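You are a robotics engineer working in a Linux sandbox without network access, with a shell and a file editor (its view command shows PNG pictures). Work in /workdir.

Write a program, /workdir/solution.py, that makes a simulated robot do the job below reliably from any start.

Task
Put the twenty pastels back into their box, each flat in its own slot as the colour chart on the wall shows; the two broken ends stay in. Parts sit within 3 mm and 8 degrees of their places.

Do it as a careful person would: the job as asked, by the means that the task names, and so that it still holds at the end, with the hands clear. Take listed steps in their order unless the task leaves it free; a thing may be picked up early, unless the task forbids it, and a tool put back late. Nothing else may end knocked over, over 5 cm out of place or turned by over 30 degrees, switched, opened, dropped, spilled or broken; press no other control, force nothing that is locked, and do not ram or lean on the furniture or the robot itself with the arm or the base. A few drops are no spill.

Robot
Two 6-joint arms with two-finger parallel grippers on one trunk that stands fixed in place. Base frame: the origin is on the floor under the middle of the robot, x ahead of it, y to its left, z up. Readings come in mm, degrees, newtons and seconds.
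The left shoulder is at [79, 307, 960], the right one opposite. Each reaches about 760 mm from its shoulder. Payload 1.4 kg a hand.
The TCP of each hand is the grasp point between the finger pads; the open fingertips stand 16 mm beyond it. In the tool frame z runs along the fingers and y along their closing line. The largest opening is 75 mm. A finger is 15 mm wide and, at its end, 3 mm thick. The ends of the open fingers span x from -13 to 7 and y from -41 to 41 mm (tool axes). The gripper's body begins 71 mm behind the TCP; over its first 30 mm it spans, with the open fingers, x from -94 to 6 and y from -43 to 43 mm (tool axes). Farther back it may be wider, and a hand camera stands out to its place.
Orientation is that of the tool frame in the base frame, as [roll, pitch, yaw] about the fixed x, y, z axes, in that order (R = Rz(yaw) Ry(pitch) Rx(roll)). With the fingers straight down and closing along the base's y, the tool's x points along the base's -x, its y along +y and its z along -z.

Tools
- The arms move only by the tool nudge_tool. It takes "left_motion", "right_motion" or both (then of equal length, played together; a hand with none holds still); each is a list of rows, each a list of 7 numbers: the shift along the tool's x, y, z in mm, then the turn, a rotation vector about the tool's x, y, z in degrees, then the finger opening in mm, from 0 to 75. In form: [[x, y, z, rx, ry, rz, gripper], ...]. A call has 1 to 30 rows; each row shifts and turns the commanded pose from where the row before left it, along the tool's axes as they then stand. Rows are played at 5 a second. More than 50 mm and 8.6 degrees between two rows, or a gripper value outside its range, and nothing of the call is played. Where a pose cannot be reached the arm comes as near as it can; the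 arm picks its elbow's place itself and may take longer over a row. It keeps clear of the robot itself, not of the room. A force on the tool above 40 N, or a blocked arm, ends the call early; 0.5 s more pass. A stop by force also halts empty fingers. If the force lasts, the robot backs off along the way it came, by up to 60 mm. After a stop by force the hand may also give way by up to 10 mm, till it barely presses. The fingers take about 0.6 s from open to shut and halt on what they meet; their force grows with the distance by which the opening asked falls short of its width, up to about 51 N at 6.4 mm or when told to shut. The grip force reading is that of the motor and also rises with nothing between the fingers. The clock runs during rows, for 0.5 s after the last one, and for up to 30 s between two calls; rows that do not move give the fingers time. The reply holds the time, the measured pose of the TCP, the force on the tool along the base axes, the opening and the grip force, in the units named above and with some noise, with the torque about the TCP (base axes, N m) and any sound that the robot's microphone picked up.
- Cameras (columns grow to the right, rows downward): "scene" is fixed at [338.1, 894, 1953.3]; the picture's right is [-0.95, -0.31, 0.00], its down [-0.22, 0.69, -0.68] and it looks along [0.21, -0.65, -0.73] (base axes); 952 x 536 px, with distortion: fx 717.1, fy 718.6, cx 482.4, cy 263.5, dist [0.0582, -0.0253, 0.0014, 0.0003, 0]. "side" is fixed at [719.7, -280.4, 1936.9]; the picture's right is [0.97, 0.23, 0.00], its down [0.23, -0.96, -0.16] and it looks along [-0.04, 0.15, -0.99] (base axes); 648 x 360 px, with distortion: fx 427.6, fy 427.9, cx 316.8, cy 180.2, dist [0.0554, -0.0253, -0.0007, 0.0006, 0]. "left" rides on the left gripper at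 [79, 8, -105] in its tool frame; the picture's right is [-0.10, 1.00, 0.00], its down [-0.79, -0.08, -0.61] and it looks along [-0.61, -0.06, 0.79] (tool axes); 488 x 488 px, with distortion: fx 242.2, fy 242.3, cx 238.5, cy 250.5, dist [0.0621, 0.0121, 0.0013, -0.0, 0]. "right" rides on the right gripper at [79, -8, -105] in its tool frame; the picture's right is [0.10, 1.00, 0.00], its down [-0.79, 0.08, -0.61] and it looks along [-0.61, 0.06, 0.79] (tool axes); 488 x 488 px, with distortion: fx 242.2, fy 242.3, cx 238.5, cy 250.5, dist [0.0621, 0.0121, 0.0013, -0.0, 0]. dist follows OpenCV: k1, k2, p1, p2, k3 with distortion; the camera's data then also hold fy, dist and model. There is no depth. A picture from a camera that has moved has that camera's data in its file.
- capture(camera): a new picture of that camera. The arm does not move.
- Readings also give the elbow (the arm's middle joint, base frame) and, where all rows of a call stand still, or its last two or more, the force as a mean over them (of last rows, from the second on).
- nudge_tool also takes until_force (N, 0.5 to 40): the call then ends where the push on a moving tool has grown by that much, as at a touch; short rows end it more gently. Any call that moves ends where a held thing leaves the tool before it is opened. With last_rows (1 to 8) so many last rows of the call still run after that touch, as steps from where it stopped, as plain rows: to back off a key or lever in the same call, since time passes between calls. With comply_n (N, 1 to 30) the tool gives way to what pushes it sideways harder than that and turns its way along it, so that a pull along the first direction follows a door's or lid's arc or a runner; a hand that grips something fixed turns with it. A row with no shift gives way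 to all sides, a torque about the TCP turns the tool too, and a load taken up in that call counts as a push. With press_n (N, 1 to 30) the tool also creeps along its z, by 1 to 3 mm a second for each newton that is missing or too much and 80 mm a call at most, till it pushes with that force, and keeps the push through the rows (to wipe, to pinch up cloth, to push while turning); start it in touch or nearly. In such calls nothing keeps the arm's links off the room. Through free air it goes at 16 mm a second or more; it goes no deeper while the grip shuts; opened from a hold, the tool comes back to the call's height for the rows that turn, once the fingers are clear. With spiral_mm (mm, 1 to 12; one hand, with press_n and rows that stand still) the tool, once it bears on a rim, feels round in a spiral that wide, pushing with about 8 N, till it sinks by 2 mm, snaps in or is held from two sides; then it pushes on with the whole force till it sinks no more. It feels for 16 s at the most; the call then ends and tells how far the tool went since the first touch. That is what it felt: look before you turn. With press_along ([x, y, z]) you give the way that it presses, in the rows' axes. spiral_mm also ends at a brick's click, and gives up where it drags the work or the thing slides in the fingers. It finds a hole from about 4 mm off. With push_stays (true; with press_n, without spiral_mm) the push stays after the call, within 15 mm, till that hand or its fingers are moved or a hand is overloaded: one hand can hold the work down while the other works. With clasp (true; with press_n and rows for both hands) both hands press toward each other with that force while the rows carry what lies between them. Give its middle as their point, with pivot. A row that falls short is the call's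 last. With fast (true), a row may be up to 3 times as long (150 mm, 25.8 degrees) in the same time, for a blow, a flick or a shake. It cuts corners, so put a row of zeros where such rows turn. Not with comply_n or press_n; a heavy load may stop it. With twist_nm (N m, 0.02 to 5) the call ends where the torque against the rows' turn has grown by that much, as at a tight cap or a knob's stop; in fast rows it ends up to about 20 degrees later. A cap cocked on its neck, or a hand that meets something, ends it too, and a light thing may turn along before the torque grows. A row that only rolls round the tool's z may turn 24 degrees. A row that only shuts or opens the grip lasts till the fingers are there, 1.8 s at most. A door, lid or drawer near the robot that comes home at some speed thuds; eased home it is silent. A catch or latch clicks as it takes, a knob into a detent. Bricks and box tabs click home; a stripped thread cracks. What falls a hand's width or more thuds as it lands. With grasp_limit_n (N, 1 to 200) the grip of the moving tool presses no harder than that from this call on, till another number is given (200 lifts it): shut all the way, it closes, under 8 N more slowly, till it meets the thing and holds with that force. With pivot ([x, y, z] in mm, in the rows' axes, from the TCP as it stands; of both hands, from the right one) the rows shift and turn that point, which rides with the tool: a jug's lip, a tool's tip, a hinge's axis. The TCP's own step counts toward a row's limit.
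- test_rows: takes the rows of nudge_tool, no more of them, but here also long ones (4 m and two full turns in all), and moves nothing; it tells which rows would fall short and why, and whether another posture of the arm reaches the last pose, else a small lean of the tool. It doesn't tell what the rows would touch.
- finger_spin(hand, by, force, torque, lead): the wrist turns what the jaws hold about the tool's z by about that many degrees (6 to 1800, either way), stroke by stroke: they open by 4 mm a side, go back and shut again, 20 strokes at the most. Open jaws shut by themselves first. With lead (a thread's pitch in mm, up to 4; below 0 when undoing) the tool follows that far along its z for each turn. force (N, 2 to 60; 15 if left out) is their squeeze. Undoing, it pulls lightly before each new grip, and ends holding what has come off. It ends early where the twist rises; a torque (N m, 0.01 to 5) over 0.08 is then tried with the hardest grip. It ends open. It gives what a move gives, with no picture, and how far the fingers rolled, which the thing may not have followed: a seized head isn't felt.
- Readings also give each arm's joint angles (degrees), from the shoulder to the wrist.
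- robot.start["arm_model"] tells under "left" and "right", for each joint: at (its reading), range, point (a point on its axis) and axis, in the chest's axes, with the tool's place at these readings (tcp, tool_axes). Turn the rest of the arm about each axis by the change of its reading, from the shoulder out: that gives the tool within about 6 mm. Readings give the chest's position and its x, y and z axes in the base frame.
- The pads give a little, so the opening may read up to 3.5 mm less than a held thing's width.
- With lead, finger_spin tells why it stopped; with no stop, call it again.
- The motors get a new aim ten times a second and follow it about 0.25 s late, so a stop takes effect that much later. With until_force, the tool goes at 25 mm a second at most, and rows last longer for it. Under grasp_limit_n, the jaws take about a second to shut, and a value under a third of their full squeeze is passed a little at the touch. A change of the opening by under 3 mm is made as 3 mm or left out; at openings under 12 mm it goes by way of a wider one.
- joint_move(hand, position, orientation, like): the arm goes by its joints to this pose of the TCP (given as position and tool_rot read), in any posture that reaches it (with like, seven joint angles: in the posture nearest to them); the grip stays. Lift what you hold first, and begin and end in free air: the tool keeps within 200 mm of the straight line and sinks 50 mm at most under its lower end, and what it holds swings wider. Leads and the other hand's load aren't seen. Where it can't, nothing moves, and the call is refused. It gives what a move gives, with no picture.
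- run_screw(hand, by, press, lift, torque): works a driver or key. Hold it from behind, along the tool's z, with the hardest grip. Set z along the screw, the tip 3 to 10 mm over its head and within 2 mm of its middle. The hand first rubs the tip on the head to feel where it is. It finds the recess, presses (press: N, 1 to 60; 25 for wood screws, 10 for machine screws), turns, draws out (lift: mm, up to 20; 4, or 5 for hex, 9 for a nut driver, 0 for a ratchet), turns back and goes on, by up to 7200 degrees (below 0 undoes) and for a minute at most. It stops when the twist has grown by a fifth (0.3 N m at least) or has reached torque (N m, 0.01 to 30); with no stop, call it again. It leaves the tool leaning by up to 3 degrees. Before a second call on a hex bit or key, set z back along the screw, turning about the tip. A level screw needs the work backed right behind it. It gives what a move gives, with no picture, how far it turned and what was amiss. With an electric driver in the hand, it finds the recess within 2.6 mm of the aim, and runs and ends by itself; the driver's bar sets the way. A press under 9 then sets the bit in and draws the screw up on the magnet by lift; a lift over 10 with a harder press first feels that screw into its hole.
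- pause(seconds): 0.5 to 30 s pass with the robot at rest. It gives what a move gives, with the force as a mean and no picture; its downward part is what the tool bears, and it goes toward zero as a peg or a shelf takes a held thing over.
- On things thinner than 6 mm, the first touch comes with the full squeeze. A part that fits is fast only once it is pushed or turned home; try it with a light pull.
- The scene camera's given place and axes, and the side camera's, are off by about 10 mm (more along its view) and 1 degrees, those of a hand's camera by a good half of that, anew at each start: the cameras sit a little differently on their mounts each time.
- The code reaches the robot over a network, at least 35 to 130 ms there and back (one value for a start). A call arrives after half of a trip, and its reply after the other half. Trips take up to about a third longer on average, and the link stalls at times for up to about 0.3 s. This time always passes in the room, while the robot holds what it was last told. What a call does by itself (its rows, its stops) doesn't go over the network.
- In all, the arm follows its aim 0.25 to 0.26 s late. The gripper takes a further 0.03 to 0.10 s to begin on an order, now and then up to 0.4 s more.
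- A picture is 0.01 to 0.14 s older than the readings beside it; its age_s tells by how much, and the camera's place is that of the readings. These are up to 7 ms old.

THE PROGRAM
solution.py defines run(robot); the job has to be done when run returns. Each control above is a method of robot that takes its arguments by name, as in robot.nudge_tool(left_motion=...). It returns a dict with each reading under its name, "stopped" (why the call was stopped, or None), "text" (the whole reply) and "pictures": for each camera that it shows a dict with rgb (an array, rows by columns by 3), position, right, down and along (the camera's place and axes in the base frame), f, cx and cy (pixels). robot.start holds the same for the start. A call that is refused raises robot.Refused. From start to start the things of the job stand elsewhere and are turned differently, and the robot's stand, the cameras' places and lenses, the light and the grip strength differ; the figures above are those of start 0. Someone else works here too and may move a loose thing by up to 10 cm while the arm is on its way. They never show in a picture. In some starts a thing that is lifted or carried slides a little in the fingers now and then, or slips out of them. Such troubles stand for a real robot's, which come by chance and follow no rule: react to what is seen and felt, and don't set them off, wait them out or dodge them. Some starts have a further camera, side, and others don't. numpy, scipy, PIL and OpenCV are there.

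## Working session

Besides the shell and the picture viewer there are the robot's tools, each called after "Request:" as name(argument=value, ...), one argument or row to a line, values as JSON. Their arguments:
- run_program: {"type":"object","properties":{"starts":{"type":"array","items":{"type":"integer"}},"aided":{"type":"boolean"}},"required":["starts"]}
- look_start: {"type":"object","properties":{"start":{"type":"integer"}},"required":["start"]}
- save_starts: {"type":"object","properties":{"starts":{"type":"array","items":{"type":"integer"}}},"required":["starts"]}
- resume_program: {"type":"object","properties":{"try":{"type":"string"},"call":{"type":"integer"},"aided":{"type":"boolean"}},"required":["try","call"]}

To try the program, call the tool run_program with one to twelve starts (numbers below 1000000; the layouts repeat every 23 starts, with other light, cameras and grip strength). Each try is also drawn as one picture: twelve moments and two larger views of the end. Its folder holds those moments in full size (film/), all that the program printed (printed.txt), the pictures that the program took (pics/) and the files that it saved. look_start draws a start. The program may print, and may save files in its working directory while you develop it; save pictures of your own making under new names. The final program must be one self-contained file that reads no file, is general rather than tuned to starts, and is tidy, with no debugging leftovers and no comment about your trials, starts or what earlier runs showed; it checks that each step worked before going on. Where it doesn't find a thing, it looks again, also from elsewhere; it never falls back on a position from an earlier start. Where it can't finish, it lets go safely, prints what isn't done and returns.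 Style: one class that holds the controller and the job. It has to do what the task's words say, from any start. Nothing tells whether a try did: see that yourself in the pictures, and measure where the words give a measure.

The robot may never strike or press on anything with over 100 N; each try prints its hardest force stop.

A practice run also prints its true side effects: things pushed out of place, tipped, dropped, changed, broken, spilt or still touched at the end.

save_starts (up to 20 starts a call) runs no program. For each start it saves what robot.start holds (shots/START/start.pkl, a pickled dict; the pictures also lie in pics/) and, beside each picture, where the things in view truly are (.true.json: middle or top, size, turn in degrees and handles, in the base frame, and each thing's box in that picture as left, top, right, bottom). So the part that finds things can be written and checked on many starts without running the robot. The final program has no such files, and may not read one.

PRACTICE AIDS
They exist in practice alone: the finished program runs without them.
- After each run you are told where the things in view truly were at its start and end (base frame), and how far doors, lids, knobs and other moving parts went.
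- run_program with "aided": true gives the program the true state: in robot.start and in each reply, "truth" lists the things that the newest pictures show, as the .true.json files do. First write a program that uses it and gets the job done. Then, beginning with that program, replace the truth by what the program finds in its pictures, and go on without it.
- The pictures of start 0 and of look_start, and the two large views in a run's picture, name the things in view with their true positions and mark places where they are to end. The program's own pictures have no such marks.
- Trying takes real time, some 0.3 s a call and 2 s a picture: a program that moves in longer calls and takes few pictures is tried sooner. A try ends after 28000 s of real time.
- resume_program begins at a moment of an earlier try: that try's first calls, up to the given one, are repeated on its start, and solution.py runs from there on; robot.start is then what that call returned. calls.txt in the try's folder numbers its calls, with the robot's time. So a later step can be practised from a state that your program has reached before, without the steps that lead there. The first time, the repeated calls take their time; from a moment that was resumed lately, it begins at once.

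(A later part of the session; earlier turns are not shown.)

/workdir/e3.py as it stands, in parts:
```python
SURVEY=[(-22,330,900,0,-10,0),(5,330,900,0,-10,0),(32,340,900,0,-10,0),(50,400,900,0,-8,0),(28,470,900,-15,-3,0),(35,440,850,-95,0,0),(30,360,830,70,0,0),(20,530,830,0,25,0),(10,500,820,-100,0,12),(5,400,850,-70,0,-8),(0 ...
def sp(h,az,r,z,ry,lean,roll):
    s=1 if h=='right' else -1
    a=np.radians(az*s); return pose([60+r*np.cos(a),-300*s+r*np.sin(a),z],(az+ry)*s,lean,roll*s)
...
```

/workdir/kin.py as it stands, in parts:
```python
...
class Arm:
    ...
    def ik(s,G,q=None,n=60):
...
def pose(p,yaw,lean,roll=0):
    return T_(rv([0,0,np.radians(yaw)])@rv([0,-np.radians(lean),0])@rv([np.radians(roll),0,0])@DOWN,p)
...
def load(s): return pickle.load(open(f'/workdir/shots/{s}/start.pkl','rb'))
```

```bash
cd /workdir && ls && cat kin.py && cat exp_base.py && cat e3.py
```

```text
e1.py
e2.py
e3.py
exp_base.py
kin.py
pics
runs
sfm.py
sfm17.pkl
shots
solution.py
start0
summ.py
t1.py
t2.py
t3.py
t4.py
t5.py
t6.py
t7.py
t8.py
v
import numpy as np, pickle, cv2
from scipy.spatial.transform import Rotation as Rot
def rv(v): return cv2.Rodrigues(np.asarray(v,float))[0]
def lg(R): return Rot.from_matrix(R).as_rotvec()
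def T_(R,p):
    T=np.eye(4); T[:3,:3]=R; T[:3,3]=p; return T
J=[0,1,3,4,5,6]
class Arm:
    def __init__(s,start,h):
        m=start['arm_model'][h]
        C=np.array(start['chest axes']).T; c=np.array(start['chest position'])
        s.at=np.radians(m['at'])[J]; s.rng=np.radians(m['range'])[J]
        s.pt=np.array(m['point'])[J]@C.T+c; a=np.array(m['axis'])[J]@C.T; s.ax=a/np.linalg.norm(a,axis=1)[:,None]
        R=Rot.from_matrix(C@np.array(m['tool_axes']).T).as_matrix()
        s.T0=T_(R,C@np.array(m['tcp'])+c)
    def fk(s,q,full=False):
        T=np.eye(4); P=[];A=[]
        for i in range(6):
            P.append(T[:3,:3]@s.pt[i]+T[:3,3]); A.append(T[:3,:3]@s.ax[i])
            R=rv(s.ax[i]*(q[i]-s.at[i])); T=T@T_(R,s.pt[i]-R@s.pt[i])
        T=T@s.T0
        return (T,np.array(P),np.array(A)) if full else T
    def ik(s,G,q=None,n=60):
        q=s.at.copy() if q is None else q.copy()
        for _ in range(n):
            T,P,A=s.fk(q,True)
            e=np.r_[G[:3,3]-T[:3,3],200*lg(G[:3,:3]@T[:3,:3].T)]
            if np.linalg.norm(e)<0.05: break
            Jm=np.vstack([np.cross(A,T[:3,3]-P).T,200*A.T])
            d=Jm.T@np.linalg.solve(Jm@Jm.T+25*np.eye(6),e)
            q=np.clip(q+d*min(1,0.4/np.abs(d).max()),s.rng[:,0],s.rng[:,1])
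        return q,np.linalg.norm(e)
DOWN=np.diag([-1.,1,-1])
def pose(p,yaw,lean,roll=0):
    return T_(rv([0,0,np.radians(yaw)])@rv([0,-np.radians(lean),0])@rv([np.radians(roll),0,0])@DOWN,p)
def Kd(c): return np.array([[c['f'],0,c['cx']],[0,c.get('fy',c['f']),c['cy']],[0,0,1.]]),np.array(c.get('dist',np.zeros(5)),float)
def camT(c): return T_(Rot.from_matrix(np.array([c['right'],c['down'],c['along']]).T).as_matrix(),np.array(c['position']))
def ground(c,uv,z,T=None):
    K,d=Kd(c); T=camT(c) if T is None else T
    n=cv2.undistortPoints(np.array(uv,float).reshape(-1,1,2),K,d).reshape(-1,2)
    r=np.c_[n,np.ones(len(n))]@T[:3,:3].T
    return T[:3,3]+r*((z-T[2,3])/r[:,2])[:,None]
def proj(c,P,T=None):
    K,d=Kd(c); T=camT(c) if T is None else T
    Q=(np.array(P,float).reshape(-1,3)-T[:3,3])@T[:3,:3]
    return cv2.projectPoints(Q,np.zeros(3),np.zeros(3),K,d)[0].reshape(-1,2)
def ortho(c,x0,x1,y0,y1,z,res,T=None,img=None):
    xs=np.arange(x1,x0,-res); ys=np.arange(y1,y0,-res)
    X,Y=np.meshgrid(xs,ys,indexing='ij')
    uv=proj(c,np.c_[X.ravel(),Y.ravel(),np.full(X.size,z)],T).reshape(*X.shape,2).astype(np.float32)
    return cv2.remap(c['rgb'] if img is None else img,uv[...,0],uv[...,1],cv2.INTER_CUBIC)
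def load(s): return pickle.load(open(f'/workdir/shots/{s}/start.pkl','rb'))

class X:
    def __init__(s,robot):
        s.r=robot; s.st=robot.start; s.last=robot.start; s.log=[('start',{},robot.start)]
        s.arm={h:Arm(s.st,h) for h in ('left','right')}
        s.C={h:s.meas(h) for h in s.arm}; s.g={h:75 for h in s.arm}
    def meas(s,h,r=None):
        r=r or s.last
        return T_(Rot.from_euler('xyz',r[h+'_tool_rot'],degrees=True).as_matrix(),r[h+'_position'])
    def call(s,name,**k):
        r=getattr(s.r,name)(**k); s.log.append((name,dict(k,C={h:c.copy() for h,c in s.C.items()}),r))
        if 'left_position' in r: s.last=r
        return r
    def go(s,h,G,g=None,step=30,rstep=6,hold=0,**k):
        g=s.g[h] if g is None else g; s.g[h]=g
        C=s.C[h]; d=G[:3,3]-C[:3,3]; w=lg(C[:3,:3].T@G[:3,:3])
        n=int(max(1,np.ceil(np.linalg.norm(d)/step),np.ceil(np.degrees(np.linalg.norm(w))/rstep)))
        rows=[[*map(float,(C[:3,:3]@rv(w*i/n)).T@d/n),*map(float,np.degrees(w/n)),g] for i in range(n)]+[[0,0,0,0,0,0,g]]*hold
        s.C[h]=G.copy()
        for i in range(0,len(rows),30): r=s.call('nudge_tool',**{h+'_motion':rows[i:i+30]},**k)
        M=s.meas(h)
        print(len(s.log)-1,h,'t',r['time_s'],'cmd',G[:3,3].round(1),'err',(M[:3,3]-G[:3,3]).round(1),np.degrees(lg(M[:3,:3]@G[:3,:3].T)).round(1),'F',r[h+'_wrist_force'],'w',r[h+'_gripper_width'],r[h+'_gripper_force'],r['stopped'],list(r.get('pictures',{})))
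        return r
    def cap(s,c): return s.call('capture',camera=c)
    def save(s): pickle.dump(s.log,open('log.pkl','wb'))

SURVEY=[(-22,330,900,0,-10,0),(5,330,900,0,-10,0),(32,340,900,0,-10,0),(50,400,900,0,-8,0),(28,470,900,-15,-3,0),(35,440,850,-95,0,0),(30,360,830,70,0,0),(20,530,830,0,25,0),(10,500,820,-100,0,12),(5,400,850,-70,0,-8),(0,450,860,85,0,0),(-12,450,880,10,0,0)]
def sp(h,az,r,z,ry,lean,roll):
    s=1 if h=='right' else -1
    a=np.radians(az*s); return pose([60+r*np.cos(a),-300*s+r*np.sin(a),z],(az+ry)*s,lean,roll*s)
def jgo(x,h,G,**k):
    A=x.arm[h]; q0,_=A.ik(x.C[h]); q1,e=A.ik(G); assert e<1,e
    n=int(np.ceil(max(np.abs(q1-q0).max()/np.radians(4.5),1))); jrows(x,h,[q0+(q1-q0)*(i+1)/n for i in range(n)]+[q1]*2)
def jrows(x,h,qs,g=75):
    A=x.arm[h]; rows=[]
    for q in qs:
        G=A.fk(q); D=np.linalg.inv(x.C[h])@G; x.C[h]=G
        n=int(max(1,np.ceil(np.linalg.norm(D[:3,3])/48),np.ceil(np.degrees(np.linalg.norm(lg(D[:3,:3])))/8.4))); w=lg(D[:3,:3])
        rows+=[[*map(float,rv(w*i/n).T@D[:3,3]/n),*map(float,np.degrees(w/n)),g] for i in range(n)]
    for i in range(0,len(rows),30): r=x.call('nudge_tool',**{h+'_motion':rows[i:i+30]})
    if r['stopped']: print(r['stopped'])
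    return A.ik(x.meas(h),np.radians(r[h+'_joint angles'])[J])[0]
def dyn(x):
    np.set_printoptions(suppress=True,linewidth=200,formatter={'float':lambda x:f'{x:5.2f}'})
    h='left'; A=x.arm[h]; band=np.radians([.5,1.45,.85,.85,.65,.75])
    jgo(x,h,pose([500,150,830],-90,0)); q=jrows(x,h,[A.ik(x.C[h])[0]]); q=jrows(x,h,[q,q])
    for hold in (1,2):
      for f in (1,1.25,1.5,1.8,2.2):
        D=[]
        for s in (1,1,1,-1,-1,-1):
            q2=jrows(x,h,[q+s*f*band]*hold+[q]); D.append(np.degrees(q2-q)); q=q2
        print('pulse',hold,f,' | '.join(str(d) for d in np.array(D).T))
    rng=np.random.default_rng(0)
    for n in (2,6):
      for i in range(6):
        G=pose([rng.uniform(380,520),rng.uniform(100,300),810],rng.uniform(-90,60),0); q1,_=A.ik(G)
        q0=q1-np.radians([2,3,-2,2,2,2]); jgo(x,h,A.fk(q0-np.radians([1,1,-1,1,1,1])))
        q=jrows(x,h,[q0+(q1-q0)*(k+1)/n for k in range(n)]+[q1]); q2=jrows(x,h,[q1]*2)
        print('appr',n,np.degrees(q-q1),np.degrees(q2-q), x.last['left_wrist_force'])
def run(robot):
    x=X(robot)
    try:
        jgo(x,'left',sp('left',-30,300,950,0,0,0))
        for h in ('right','left'):
            for p in SURVEY: jgo(x,h,sp(h,*p)); x.cap(h)
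            if h=='left' and DYN: dyn(x)
            jgo(x,h,sp(h,-30,300,950,0,0,0))
        x.cap('scene')
    finally: x.save()
```

```bash
cd /workdir && cat sfm.py && cat t4.py && cat t7.py && ls runs
```

```text
from kin import *
from PIL import Image
import sys,time
from scipy.optimize import least_squares
from scipy.sparse import lil_matrix
np.set_printoptions(suppress=True,linewidth=200,precision=2,formatter={'float':lambda x:f'{x:6.2f}'})
def views(path,h):
    L=pickle.load(open(path,'rb')); V=[]; st=L[0][2]; A=Arm(st,h); last=st; C=None
    for n,k,r in L:
        if h+'_position' in r: last=r; C=k.get('C',{}).get(h)
        if n=='capture' and h in r['pictures']:
            M=T_(Rot.from_euler('xyz',last[h+'_tool_rot'],degrees=True).as_matrix(),last[h+'_position'])
            q,_=A.ik(M,np.radians(last[h+'_joint angles'])[J]); qc,_=A.ik(C,q)
            V.append(dict(c=r['pictures'][h],M=M,q=q,qc=qc,truth=r.get('truth'),w=last[h+'_gripper_width']))
    return st,A,V
def feats(v):
    c=v['c']; T=camT(c); res=0.8
    x0,x1,y0,y1=T[0,3]-260,T[0,3]+260,T[1,3]-260,T[1,3]+260
    xs=np.arange(x1,x0,-res); ys=np.arange(y1,y0,-res); X,Y=np.meshgrid(xs,ys,indexing='ij')
    P=np.c_[X.ravel(),Y.ravel(),np.full(X.size,760.)]; Q=(P-T[:3,3])@T[:3,:3]
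    n=Q[:,:2]/np.maximum(Q[:,2:],1); r2=(n**2).sum(1,keepdims=True); d=c['dist']
    uv=(n*(1+d[0]*r2+d[1]*r2*r2)*c['f']+[c['cx'],c['cy']]).reshape(*X.shape,2).astype(np.float32)
    im=cv2.remap(c['rgb'],uv[...,0],uv[...,1],cv2.INTER_CUBIC).astype(np.float32)
    ok=((im[...,0]>1.5*im[...,2])&(im[...,0]>60)&(uv[...,1]<340)).astype(np.uint8)
    g=np.log(im[...,:2].clip(0).sum(2)+10); okf=ok.astype(np.float32)
    bl=lambda s:cv2.GaussianBlur(g*okf,(0,0),s)/(cv2.GaussianBlur(okf,(0,0),s)+1e-3)
    hp=np.clip(128+(bl(0.8)-bl(8))*900*okf,0,255).astype(np.uint8)
    k,de=cv2.SIFT_create(1500,contrastThreshold=0.02,edgeThreshold=15).detectAndCompute(hp,cv2.erode(ok,np.ones((11,11))))
    p=np.array([a.pt for a in k]); W=np.c_[x1-p[:,1]*res,y1-p[:,0]*res,np.full(len(p),760.)]
    Q=(W-T[:3,3])@T[:3,:3]
    K,d=Kd(c); n=Q[:,:2]/Q[:,2:]
    v.update(W=W,de=de,n=n,hp=hp)
def hit(T,n,z=760):
    r=np.c_[n,np.ones(len(n))]@T[:3,:3].T
    return T[:3,3]+r*((z-T[2,3])/r[:,2])[:,None]
def upd(T,d): return T_(rv(d[3:])@T[:3,:3],T[:3,3]+d[:3])
if __name__=='__main__':
    st,A,V=views('runs/004_start17/log.pkl','left'); V=V[:34]
    V+=views('runs/003_start17/log.pkl','left')[2][:10]
    for v in V: feats(v)
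    print([len(v['n']) for v in V])
    pairs=[]
    for i in range(len(V)):
        for j in range(i):
            a,b=V[i],V[j]
            mask=(np.linalg.norm(a['W'][:,None,:2]-b['W'][None,:,:2],axis=2)<60).astype(np.uint8)
            m=[x[0] for x in cv2.BFMatcher().knnMatch(a['de'],b['de'],2,mask) if len(x)==2 and x[0].distance<0.8*x[1].distance]
            if len(m)<12: continue
            ia=np.array([x.queryIdx for x in m]); ib=np.array([x.trainIdx for x in m])
            H,inl=cv2.findHomography(a['W'][ia,:2],b['W'][ib,:2],cv2.RANSAC,1.5)
            if H is None or inl.sum()<12: continue
            inl=inl.ravel()>0; pairs.append((i,j,a['n'][ia[inl]],b['n'][ib[inl]]))
    print(len(pairs),[sum(len(p[2]) for p in pairs if i in p[:2]) for i in range(len(V))])
    T0=[camT(v['c']) for v in V]; N=len(V)
    def res(x):
        x=x.reshape(-1,6); T=[upd(t,d) for t,d in zip(T0,x)]; out=[]
        for i,j,a,b in pairs:
            Pa,Pb=hit(T[i],a),hit(T[j],b)
            s=0.5*(np.linalg.norm(Pa-T[i][:3,3],axis=1)+np.linalg.norm(Pb-T[j][:3,3],axis=1))
            out.append(((Pa-Pb)[:,:2]*242/s[:,None]).ravel())
        return np.r_[np.concatenate(out),(x*[.02,.02,.02,2,2,2]).ravel()]
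    m=len(res(np.zeros(6*N))); S=lil_matrix((m,6*N)); k=0
    for i,j,a,b in pairs:
        S[k:k+2*len(a),6*i:6*i+6]=1; S[k:k+2*len(a),6*j:6*j+6]=1; k+=2*len(a)
    for i in range(6*N): S[k+i,i]=1
    from scipy.optimize._numdiff import approx_derivative
    import scipy.sparse as sp
    x=np.zeros(6*N)
    for it in range(12):
        r=res(x); Jm=approx_derivative(res,x,method='2-point',sparsity=S); w=1/(1+(r/(0.7 if it>3 else 5))**2); w[k:]=1
        Hh=(Jm.T@sp.diags(w)@Jm).toarray(); x-=np.linalg.solve(Hh,Jm.T@(w*r))
    print('med',np.median(np.abs(res(x))))
    for v,t,d in zip(V,T0,x.reshape(-1,6)):
        v['T']=upd(t,d); v['cnt']=sum(len(p[2]) for p in pairs if V[p[0]] is v or V[p[1]] is v)
    Image.fromarray(np.hstack([V[i]['hp'] for i in (0,5,26)])).save('v/b.png')
    for v in V:
        for k in ('de','hp','W','n'): v.pop(k)
    pickle.dump(V,open('sfm17.pkl','wb'))
    for v in V: print(np.degrees(v['q']),v['T'][:3,3]-camT(v['c'])[:3,3],np.degrees(lg(v['T'][:3,:3]@camT(v['c'])[:3,:3].T)),v['cnt'])
from sfm import *
V=pickle.load(open('sfm17.pkl','rb')); st=load(17); A=Arm(st,'left')
V=[v for v in V if v['cnt']>1000]
X0=np.linalg.inv(V[0]['M'])@camT(V[0]['c'])
def grav(q):
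    T,P,Ax=A.fk(q,True)
    ms=[(1.3,(P[1]+P[2])/2,2),(1.0,(P[2]+P[3])/2,3),(0.45,P[3]+(P[5]-P[3])*.3,4),(0.4,P[5],5),(0.6,(T@[-35,0,-90,1])[:3],6)]
    return np.array([sum(m*np.cross(c-P[i],[0,0,-9.81e-3])@Ax[i] for m,c,n in ms if i<n) for i in range(6)])
for v in V: v['g']=grav(v['q']); v['lag']=np.degrees(v['q']-v['qc'])
qm=np.mean([v['q'] for v in V],0); gm=np.mean([v['g'] for v in V],0)
import copy
G=dict(off=6,mount=6,gauge=4,flex=6,back=6,tilt=2,gain=6,link=18,axis=18,sin=12,gsign=6)
def model(p,v):
    z=lambda k:p.get(k,np.zeros(G[k]))
    dq=z('off')+z('flex')*(v['g']-gm)*.3+z('back')*np.tanh(v['lag']/0.3)+z('gain')*(v['q']-qm)+z('sin')[:6]*np.sin(v['q'])+z('sin')[6:]*np.cos(v['q'])+z('gsign')*np.tanh(v['g']/.05)
    B=copy.copy(A); B.pt=A.pt+z('link').reshape(6,3); a=A.ax+z('axis').reshape(6,3)*.01; B.ax=a/np.linalg.norm(a,axis=1)[:,None]
    T=B.fk(v['q']+np.radians(dq))@X0@T_(rv(np.radians(z('mount')[3:])),z('mount')[:3]); g=z('gauge')
    T=T_(np.eye(3),[60+g[0],300+g[1],920])@T_(rv(np.radians([*z('tilt'),g[2]])),[0,0,0])@T_(np.eye(3),[-60,-300,-920])@T
    T[:3,3]=(T[:3,3]-[450,150,760])*(1+g[3]/100)+[450,150,760]
    return T
def r1(p,v):
    T=model(p,v); return np.r_[v['T'][:3,3]-T[:3,3],np.degrees(lg(v['T'][:3,:3]@T[:3,:3].T))]
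for ex in ('','tilt','flex','gain','link','axis','sin','gsign','tilt flex','tilt flex gain','tilt flex gsign'):
    use=['off','mount','gauge','back']+ex.split(); un=lambda x:dict(zip(use,np.split(x,np.cumsum([G[k] for k in use])[:-1])))
    f=lambda x:np.r_[np.concatenate([r1(un(x),v)*[1,1,1,4,4,4] for v in V]),x*0.1]
    x=least_squares(f,np.zeros(sum(G[k] for k in use)),max_nfev=6).x
    R=np.array([r1(un(x),v) for v in V]); print(ex.ljust(16),R.std(0),[un(x)[k] for k in ex.split() if G[k]<=6],un(x)['gauge'][3])
from sfm import *
from scipy.ndimage import map_coordinates
V=pickle.load(open('sfm17.pkl','rb'))
GAM=float(sys.argv[1]); names='x y yaw pitch w l c zf zb a b H t'.split()
x0=np.array([638.5,48.6,2.7,20,11,54,31,16,7,104.3,65.2,22.5,1.5])
def label(o,r,x):
    p,w,l,c,zf,zb,a,b,H,t=x[3:]
    at=lambda z:o[:2]+r[:,:2]*((z-o[2])/np.minimum(r[:,2:],-1e-3))
    ins=lambda P,h:(abs(P)<h).all(1)
    sil=np.any([ins(at(z),[a,b]) for z in np.linspace(0,H,13)],0)
    top=ins(at(H),[a,b]); inner=ins(at(H),[a-t,b-t]); P=at(zf); foam=inner&ins(P,[a-t,b-t])
    cen=np.c_[(np.clip(np.floor(P[:,0]/p),-5,4)+.5)*p,np.sign(P[:,1])*c]
    slot=foam&ins(P-cen,[w/2,l/2]); floor=slot&ins(at(zb)-cen,[w/2,l/2])
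    return sil*1+top+inner+foam+slot+floor   # 0 table 1 outer 2 rim 3 inner wall 4 foam 5 slot wall 6 floor
def rect(cx,cy,hx,hy,z,nx,ny):
    P=[];D=[]
    for s in(-1,1):
        for f in np.linspace(-1,1,2*ny+1)[1::2]: P.append([cx+s*hx,cy+f*hy,z]); D.append([0,1,0])
        for f in np.linspace(-1,1,2*nx+1)[1::2]: P.append([cx+f*hx,cy+s*hy,z]); D.append([1,0,0])
    return P,D
def edges(x):
    p,w,l,c,zf,zb,a,b,H,t=x[3:]; P=[];D=[];K=[]
    def add(k,*a): q,d=rect(*a); P.extend(q); D.extend(d); K.extend([k]*len(q))
    for i in range(10):
        for s in(-1,1): add(0,(i-4.5)*p,s*c,w/2,l/2,zf,1,5); add(1,(i-4.5)*p,s*c,w/2,l/2,zb,1,5)
    add(2,0,0,a,b,0,16,10); add(3,0,0,a,b,H,16,10); add(4,0,0,a-t,b-t,H,16,10); add(5,0,0,a-t,b-t,zf,16,10)
    return np.array(P),np.array(D,float),np.array(K)
OK={0:[(4,5)],1:[(6,5)],2:[(0,1)],3:[(0,2)],4:[(2,4),(2,3),(2,5),(2,6)],5:[(4,3)]}
def camb(v,x,d): return np.linalg.inv(T_(rv([0,0,np.radians(x[2])]),[x[0],x[1],760]))@upd(v['T'],d*[1,1,1,.005,.005,.005])
mx=np.percentile([v['c']['rgb'].max(2) for v in V],85,axis=0)
free=cv2.erode((mx>80).astype(np.uint8),np.ones((11,11))); free[330:]=0
def measure(v,x,d,R):
    c=v['c']; T=camb(v,x,d); P,D,K=edges(x); uv=proj(c,P,T); tg=proj(c,P+D,T)-uv; tg/=np.linalg.norm(tg,axis=1)[:,None]; nn=tg[:,::-1]*[1,-1]
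    Kk,dd=Kd(c)
    lab=lambda q:label(T[:3,3],np.c_[cv2.undistortPoints(q[:,None],Kk,dd)[:,0],np.ones(len(q))]@T[:3,:3].T,x)
    a,b=lab(uv-.2*nn),lab(uv+.2*nn); a3,b3=lab(uv-2.8*nn),lab(uv+2.8*nn)
    pol=np.array([1 if (bb,aa) in OK[k] else -1 if (aa,bb) in OK[k] else 0 for aa,bb,k in zip(a,b,K)])
    ok=(pol!=0)&(((a==a3)&(b==b3))|(K==3)|(K==4))&(uv>8).all(1)&(uv<480).all(1)&(((P-T[:3,3])@T[:3,2])>30)
    ok[ok]&=free[uv[ok,1].astype(int),uv[ok,0].astype(int)]>0
    I=np.nonzero(ok)[0]; s=np.arange(-R-1,R+1.01,.25); im=(c["rgb"].astype(np.float32)/60)**GAM*60/GAM
    Q=uv[I,None,None]+s[None,:,None,None]*nn[I,None,None]+np.linspace(-3,3,7)[None,None,:,None]*tg[I,None,None]
    pr=np.stack([map_coordinates(im[...,k],[Q[...,1],Q[...,0]],order=1).mean(2) for k in range(3)],-1)
    Wt=np.array([[1,1,1],[1,1,1],[1,.3,-.5],[1,.3,-.5],[0,0,2],[1,1,-.7]])[K[I]]
    pr=(pr*Wt[:,None]).sum(2)*pol[I,None]; g=(pr[:,8:]-pr[:,:-8]); g=cv2.GaussianBlur(g,(0,0),1.5,sigmaY=1e-3); k=g.argmax(1); good=(k>0)&(k<g.shape[1]-1)&(g.max(1)>8)
    return I[good],uv[I[good]]+s[4:-4][k[good],None]*nn[I[good]],nn[I[good]],K[I[good]]
idx=[24,25,26,27,28,29,30,31,32,33,13,42,37,38,39,40,41,5,9]
x=x0.copy(); Dd=np.zeros((len(idx),6))
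for R in (6,5,4,3,3,2,2,2):
    Ms=[measure(V[i],x,d,R) for i,d in zip(idx,Dd)]
    def res(z):
        P=edges(z[:13])[0]; D=z[13:].reshape(-1,6)
        return np.r_[np.concatenate([((proj(V[i]['c'],P[m[0]],camb(V[i],z[:13],d))-m[1])*m[2]).sum(1) for i,d,m in zip(idx,D,Ms)]),D.ravel()*(1 if R<4 else 5),(z[3:13]-x[3:13])*(3 if R>4 else .3)]
    z=least_squares(res,np.r_[x,Dd.ravel()],loss='cauchy',f_scale=R/5,max_nfev=8).x; x=z[:13]; Dd=z[13:].reshape(-1,6)
    print(R,sum(len(m[0]) for m in Ms),np.median(abs(res(z))).round(2),x)
print(names); print(Dd.std(0),Dd.mean(0))
out=[]
for a in (1,4,7,12):
    v=V[idx[a]]; im=cv2.resize((255*(v['c']['rgb'][:300]/255)**.55).astype(np.uint8),None,fx=2,fy=2,interpolation=cv2.INTER_CUBIC)
    for p in proj(v['c'],edges(x)[0][Ms[a][0]],camb(v,x,Dd[a])): cv2.circle(im,tuple(np.round((p+.5)*2-.5).astype(int)),1,(255,0,0),-1)
    out.append(im)
Image.fromarray(np.vstack([np.hstack(out[:2]),np.hstack(out[2:])])).save('v/a.png')
out=[]
for i in (40,39,38,31,25):
    a=idx.index(i); T=camb(V[i],x,Dd[a]); g=(255*(V[i]['c']['rgb']/255.)**0.5).astype(np.uint8)
    im=ortho(V[i]['c'],-110,10,-75,75,x[7],0.25,T,g)
    for y in range(-70,71,10): cv2.line(im,(int((75-y)*4),0),(int((75-y)*4),480 if y in(0,) else 20),(255,255,0))
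    out.append(im)
    if i in (40,39,38):
        lin=((V[i]['c']['rgb']/255.)**2.2).sum(2).astype(np.float32); o=ortho(V[i]['c'],-110,110,-75,75,x[7],0.1,T,lin)
        for u in ((-30,-10,10) if i==40 else (-70,-50,-30)):
            k=int((110-u)*10); pr=o[k-25:k+25].mean(0); gr=cv2.GaussianBlur(np.gradient(pr)[None],(0,0),5)[0]; ys=75-np.arange(len(pr))*.1
            f=lambda lo,hi,s:ys[(ys>lo)&(ys<hi)][(s*gr[(ys>lo)&(ys<hi)]).argmax()]
            j=int((75-30)*10) if i!=40 else 900; pr2=o[:,j-80:j+80].mean(1); g2=cv2.GaussianBlur(np.gradient(pr2)[None],(0,0),5)[0]; us=110-np.arange(len(pr2))*.1
            f2=lambda lo,hi,s:us[(us>lo)&(us<hi)][(s*g2[(us>lo)&(us<hi)]).argmax()]
            print(i,u,np.array([f(54,62,-1),f(0,9,1),f(-9,0,-1),f(-62,-54,1)]),'width %.2f'%(f2(u,u+9,-1)-f2(u-9,u,1)))
out.append(out[0]*0)
Image.fromarray(np.vstack([np.hstack(out[:3]),np.hstack(out[3:])])).save('v/a.png')
003_start17
004_start17
005_start0
005_start35
```

View /workdir/start0/pics/000_scene.png

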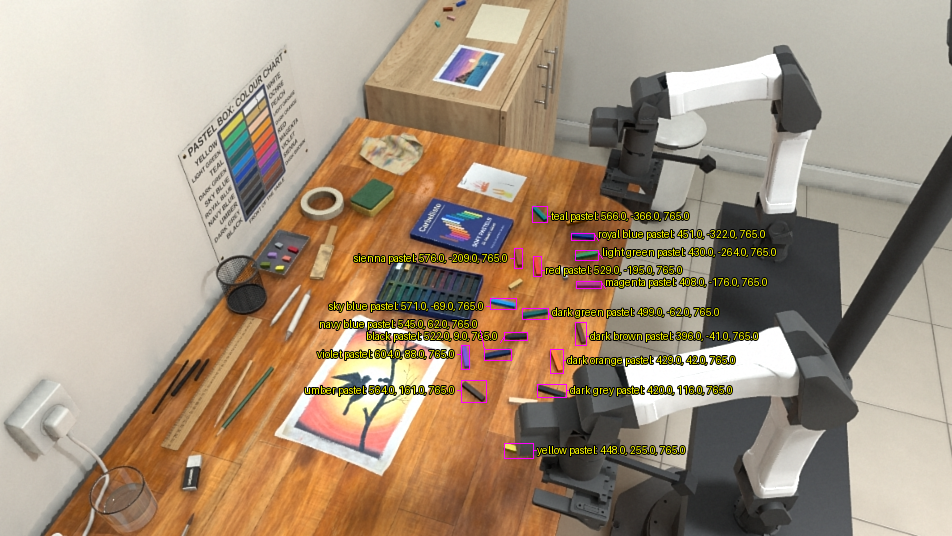

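```bash
cd /workdir && sed -i 's/(28,470,900,-15,-3,0)/(28,440,880,-15,0,0)/' e3.py && cat > t9.py <<'E'
exec(open('kin.py').read()); exec(open('e3.py').read())
np.set_printoptions(suppress=True,linewidth=200,precision=1)
for s in (0,5):
    st=load(s)
    for h in ('left','right'):
        A=Arm(st,h)
        for p in [(-30,300,950,0,0,0)]+SURVEY:
            q,e=A.ik(sp(h,*p))
            if s==0 or e>0.1: print(s,h,p,np.degrees(q),round(e,2))
        if s==0: print(np.degrees(A.rng).T)
A=Arm(load(0),'left')
print(A.pt,A.ax,np.degrees(A.at))
print(np.degrees(A.ik(pose([500,150,830],-90,0))[0]),A.ik(pose([500,150,830],-90,0))[1])
E
python3 t9.py
```

```text
0 left (-30, 300, 950, 0, 0, 0) [-30.   16.   93.2  70.9  90.   -0. ] 0.0
0 left (-22, 330, 900, 0, -10, 0) [-22.   34.   81.2  74.8  90.    0. ] 0.0
0 left (5, 330, 900, 0, -10, 0) [ 5.  34.  81.2 74.8 90.   0. ] 0.0
0 left (32, 340, 900, 0, -10, 0) [32.  36.4 77.4 76.3 90.   0. ] 0.0
0 left (50, 400, 900, 0, -8, 0) [50.  50.9 51.8 85.4 90.   0. ] 0.0
0 left (28, 440, 880, -15, 0, 0) [26.6 52.8 50.9 76.4 90.  13.7] 0.0
0 left (35, 440, 850, -95, 0, 0) [29.3 41.6 77.7 60.7 90.  89.3] 0.0
0 left (30, 360, 830, 70, 0, 0) [ 36.3  30.5 101.   48.5  90.  -63.7] 0.0
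0 left (20, 530, 830, 0, 25, 0) [20.  50.5 67.4 37.1 90.   0. ] 0.0
0 left (10, 500, 820, -100, 0, 12) [ 5.3 45.6 79.  43.4 91.1 95.2] 0.0
0 left (5, 400, 850, -70, 0, -8) [ 0.6 43.8 74.3 69.2 93.3 65.8] 0.03
0 left (0, 450, 860, 85, 0, 0) [  5.5  45.3  68.9  65.8  90.  -79.5] 0.03
0 left (-12, 450, 880, 10, 0, 0) [-11.1  57.   43.   80.   90.   -9.1] 0.01
[[-148.  -88.    2.  -88.    2. -118.]
 [ 173.  118.  175.   88.  178.  118.]]
0 right (-30, 300, 950, 0, 0, 0) [-30.   16.   93.1  70.9  90.   -0. ] 0.01
0 right (-22, 330, 900, 0, -10, 0) [-22.   34.   81.1  74.8  90.   -0. ] 0.01
0 right (5, 330, 900, 0, -10, 0) [ 5.  34.  81.2 74.8 90.  -0. ] 0.01
0 right (32, 340, 900, 0, -10, 0) [32.  36.4 77.4 76.3 90.  -0. ] 0.04
0 right (50, 400, 900, 0, -8, 0) [50.  50.8 51.8 85.4 90.   0. ] 0.0
0 right (28, 440, 880, -15, 0, 0) [26.7 52.8 50.8 76.4 90.  13.6] 0.04
0 right (35, 440, 850, -95, 0, 0) [29.3 41.6 77.7 60.8 90.  89.3] 0.01
0 right (30, 360, 830, 70, 0, 0) [ 36.3  30.5 101.   48.5  90.  -63.7] 0.0
0 right (20, 530, 830, 0, 25, 0) [20.  50.5 67.4 37.1 90.  -0. ] 0.01
0 right (10, 500, 820, -100, 0, 12) [ 5.4 45.6 79.  43.5 91.1 95.2] 0.02
0 right (5, 400, 850, -70, 0, -8) [ 0.6 43.9 74.2 69.2 93.3 65.8] 0.0
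0 right (0, 450, 860, 85, 0, 0) [  5.5  45.3  68.8  65.9  90.  -79.5] 0.02
0 right (-12, 450, 880, 10, 0, 0) [-11.1  57.1  42.8  80.1  90.   -9.1] 0.01
[[-148.  -88.    2.  -88.    2. -118.]
 [ 173.  118.  175.   88.  178.  118.]]
[[  60.2  300.1  919.2]
 [  79.1  306.7  960.1]
 [ 107.4  316.8 1222.4]
 [ 345.   400.7 1211.8]
 [ 381.1  413.5 1137.3]
 [ 343.3  400.5 1102.6]] [[ 0.   0.  -1. ]
 [-0.3  0.9  0. ]
 [-0.3  0.9  0. ]
 [-0.3  0.9  0. ]
 [ 0.9  0.3 -0. ]
 [ 0.  -0.   1. ]] [-19.5   6.5  99.6  74.7  90.5 -19. ]
[ 23.8  53.7  60.6  65.7  90.  -66.2] 0.005436323031343061
```

```bash
cd /workdir && (cat kin.py exp_base.py e3.py; echo; echo "DYN=True") > solution.py
```

```text
(no output)
```

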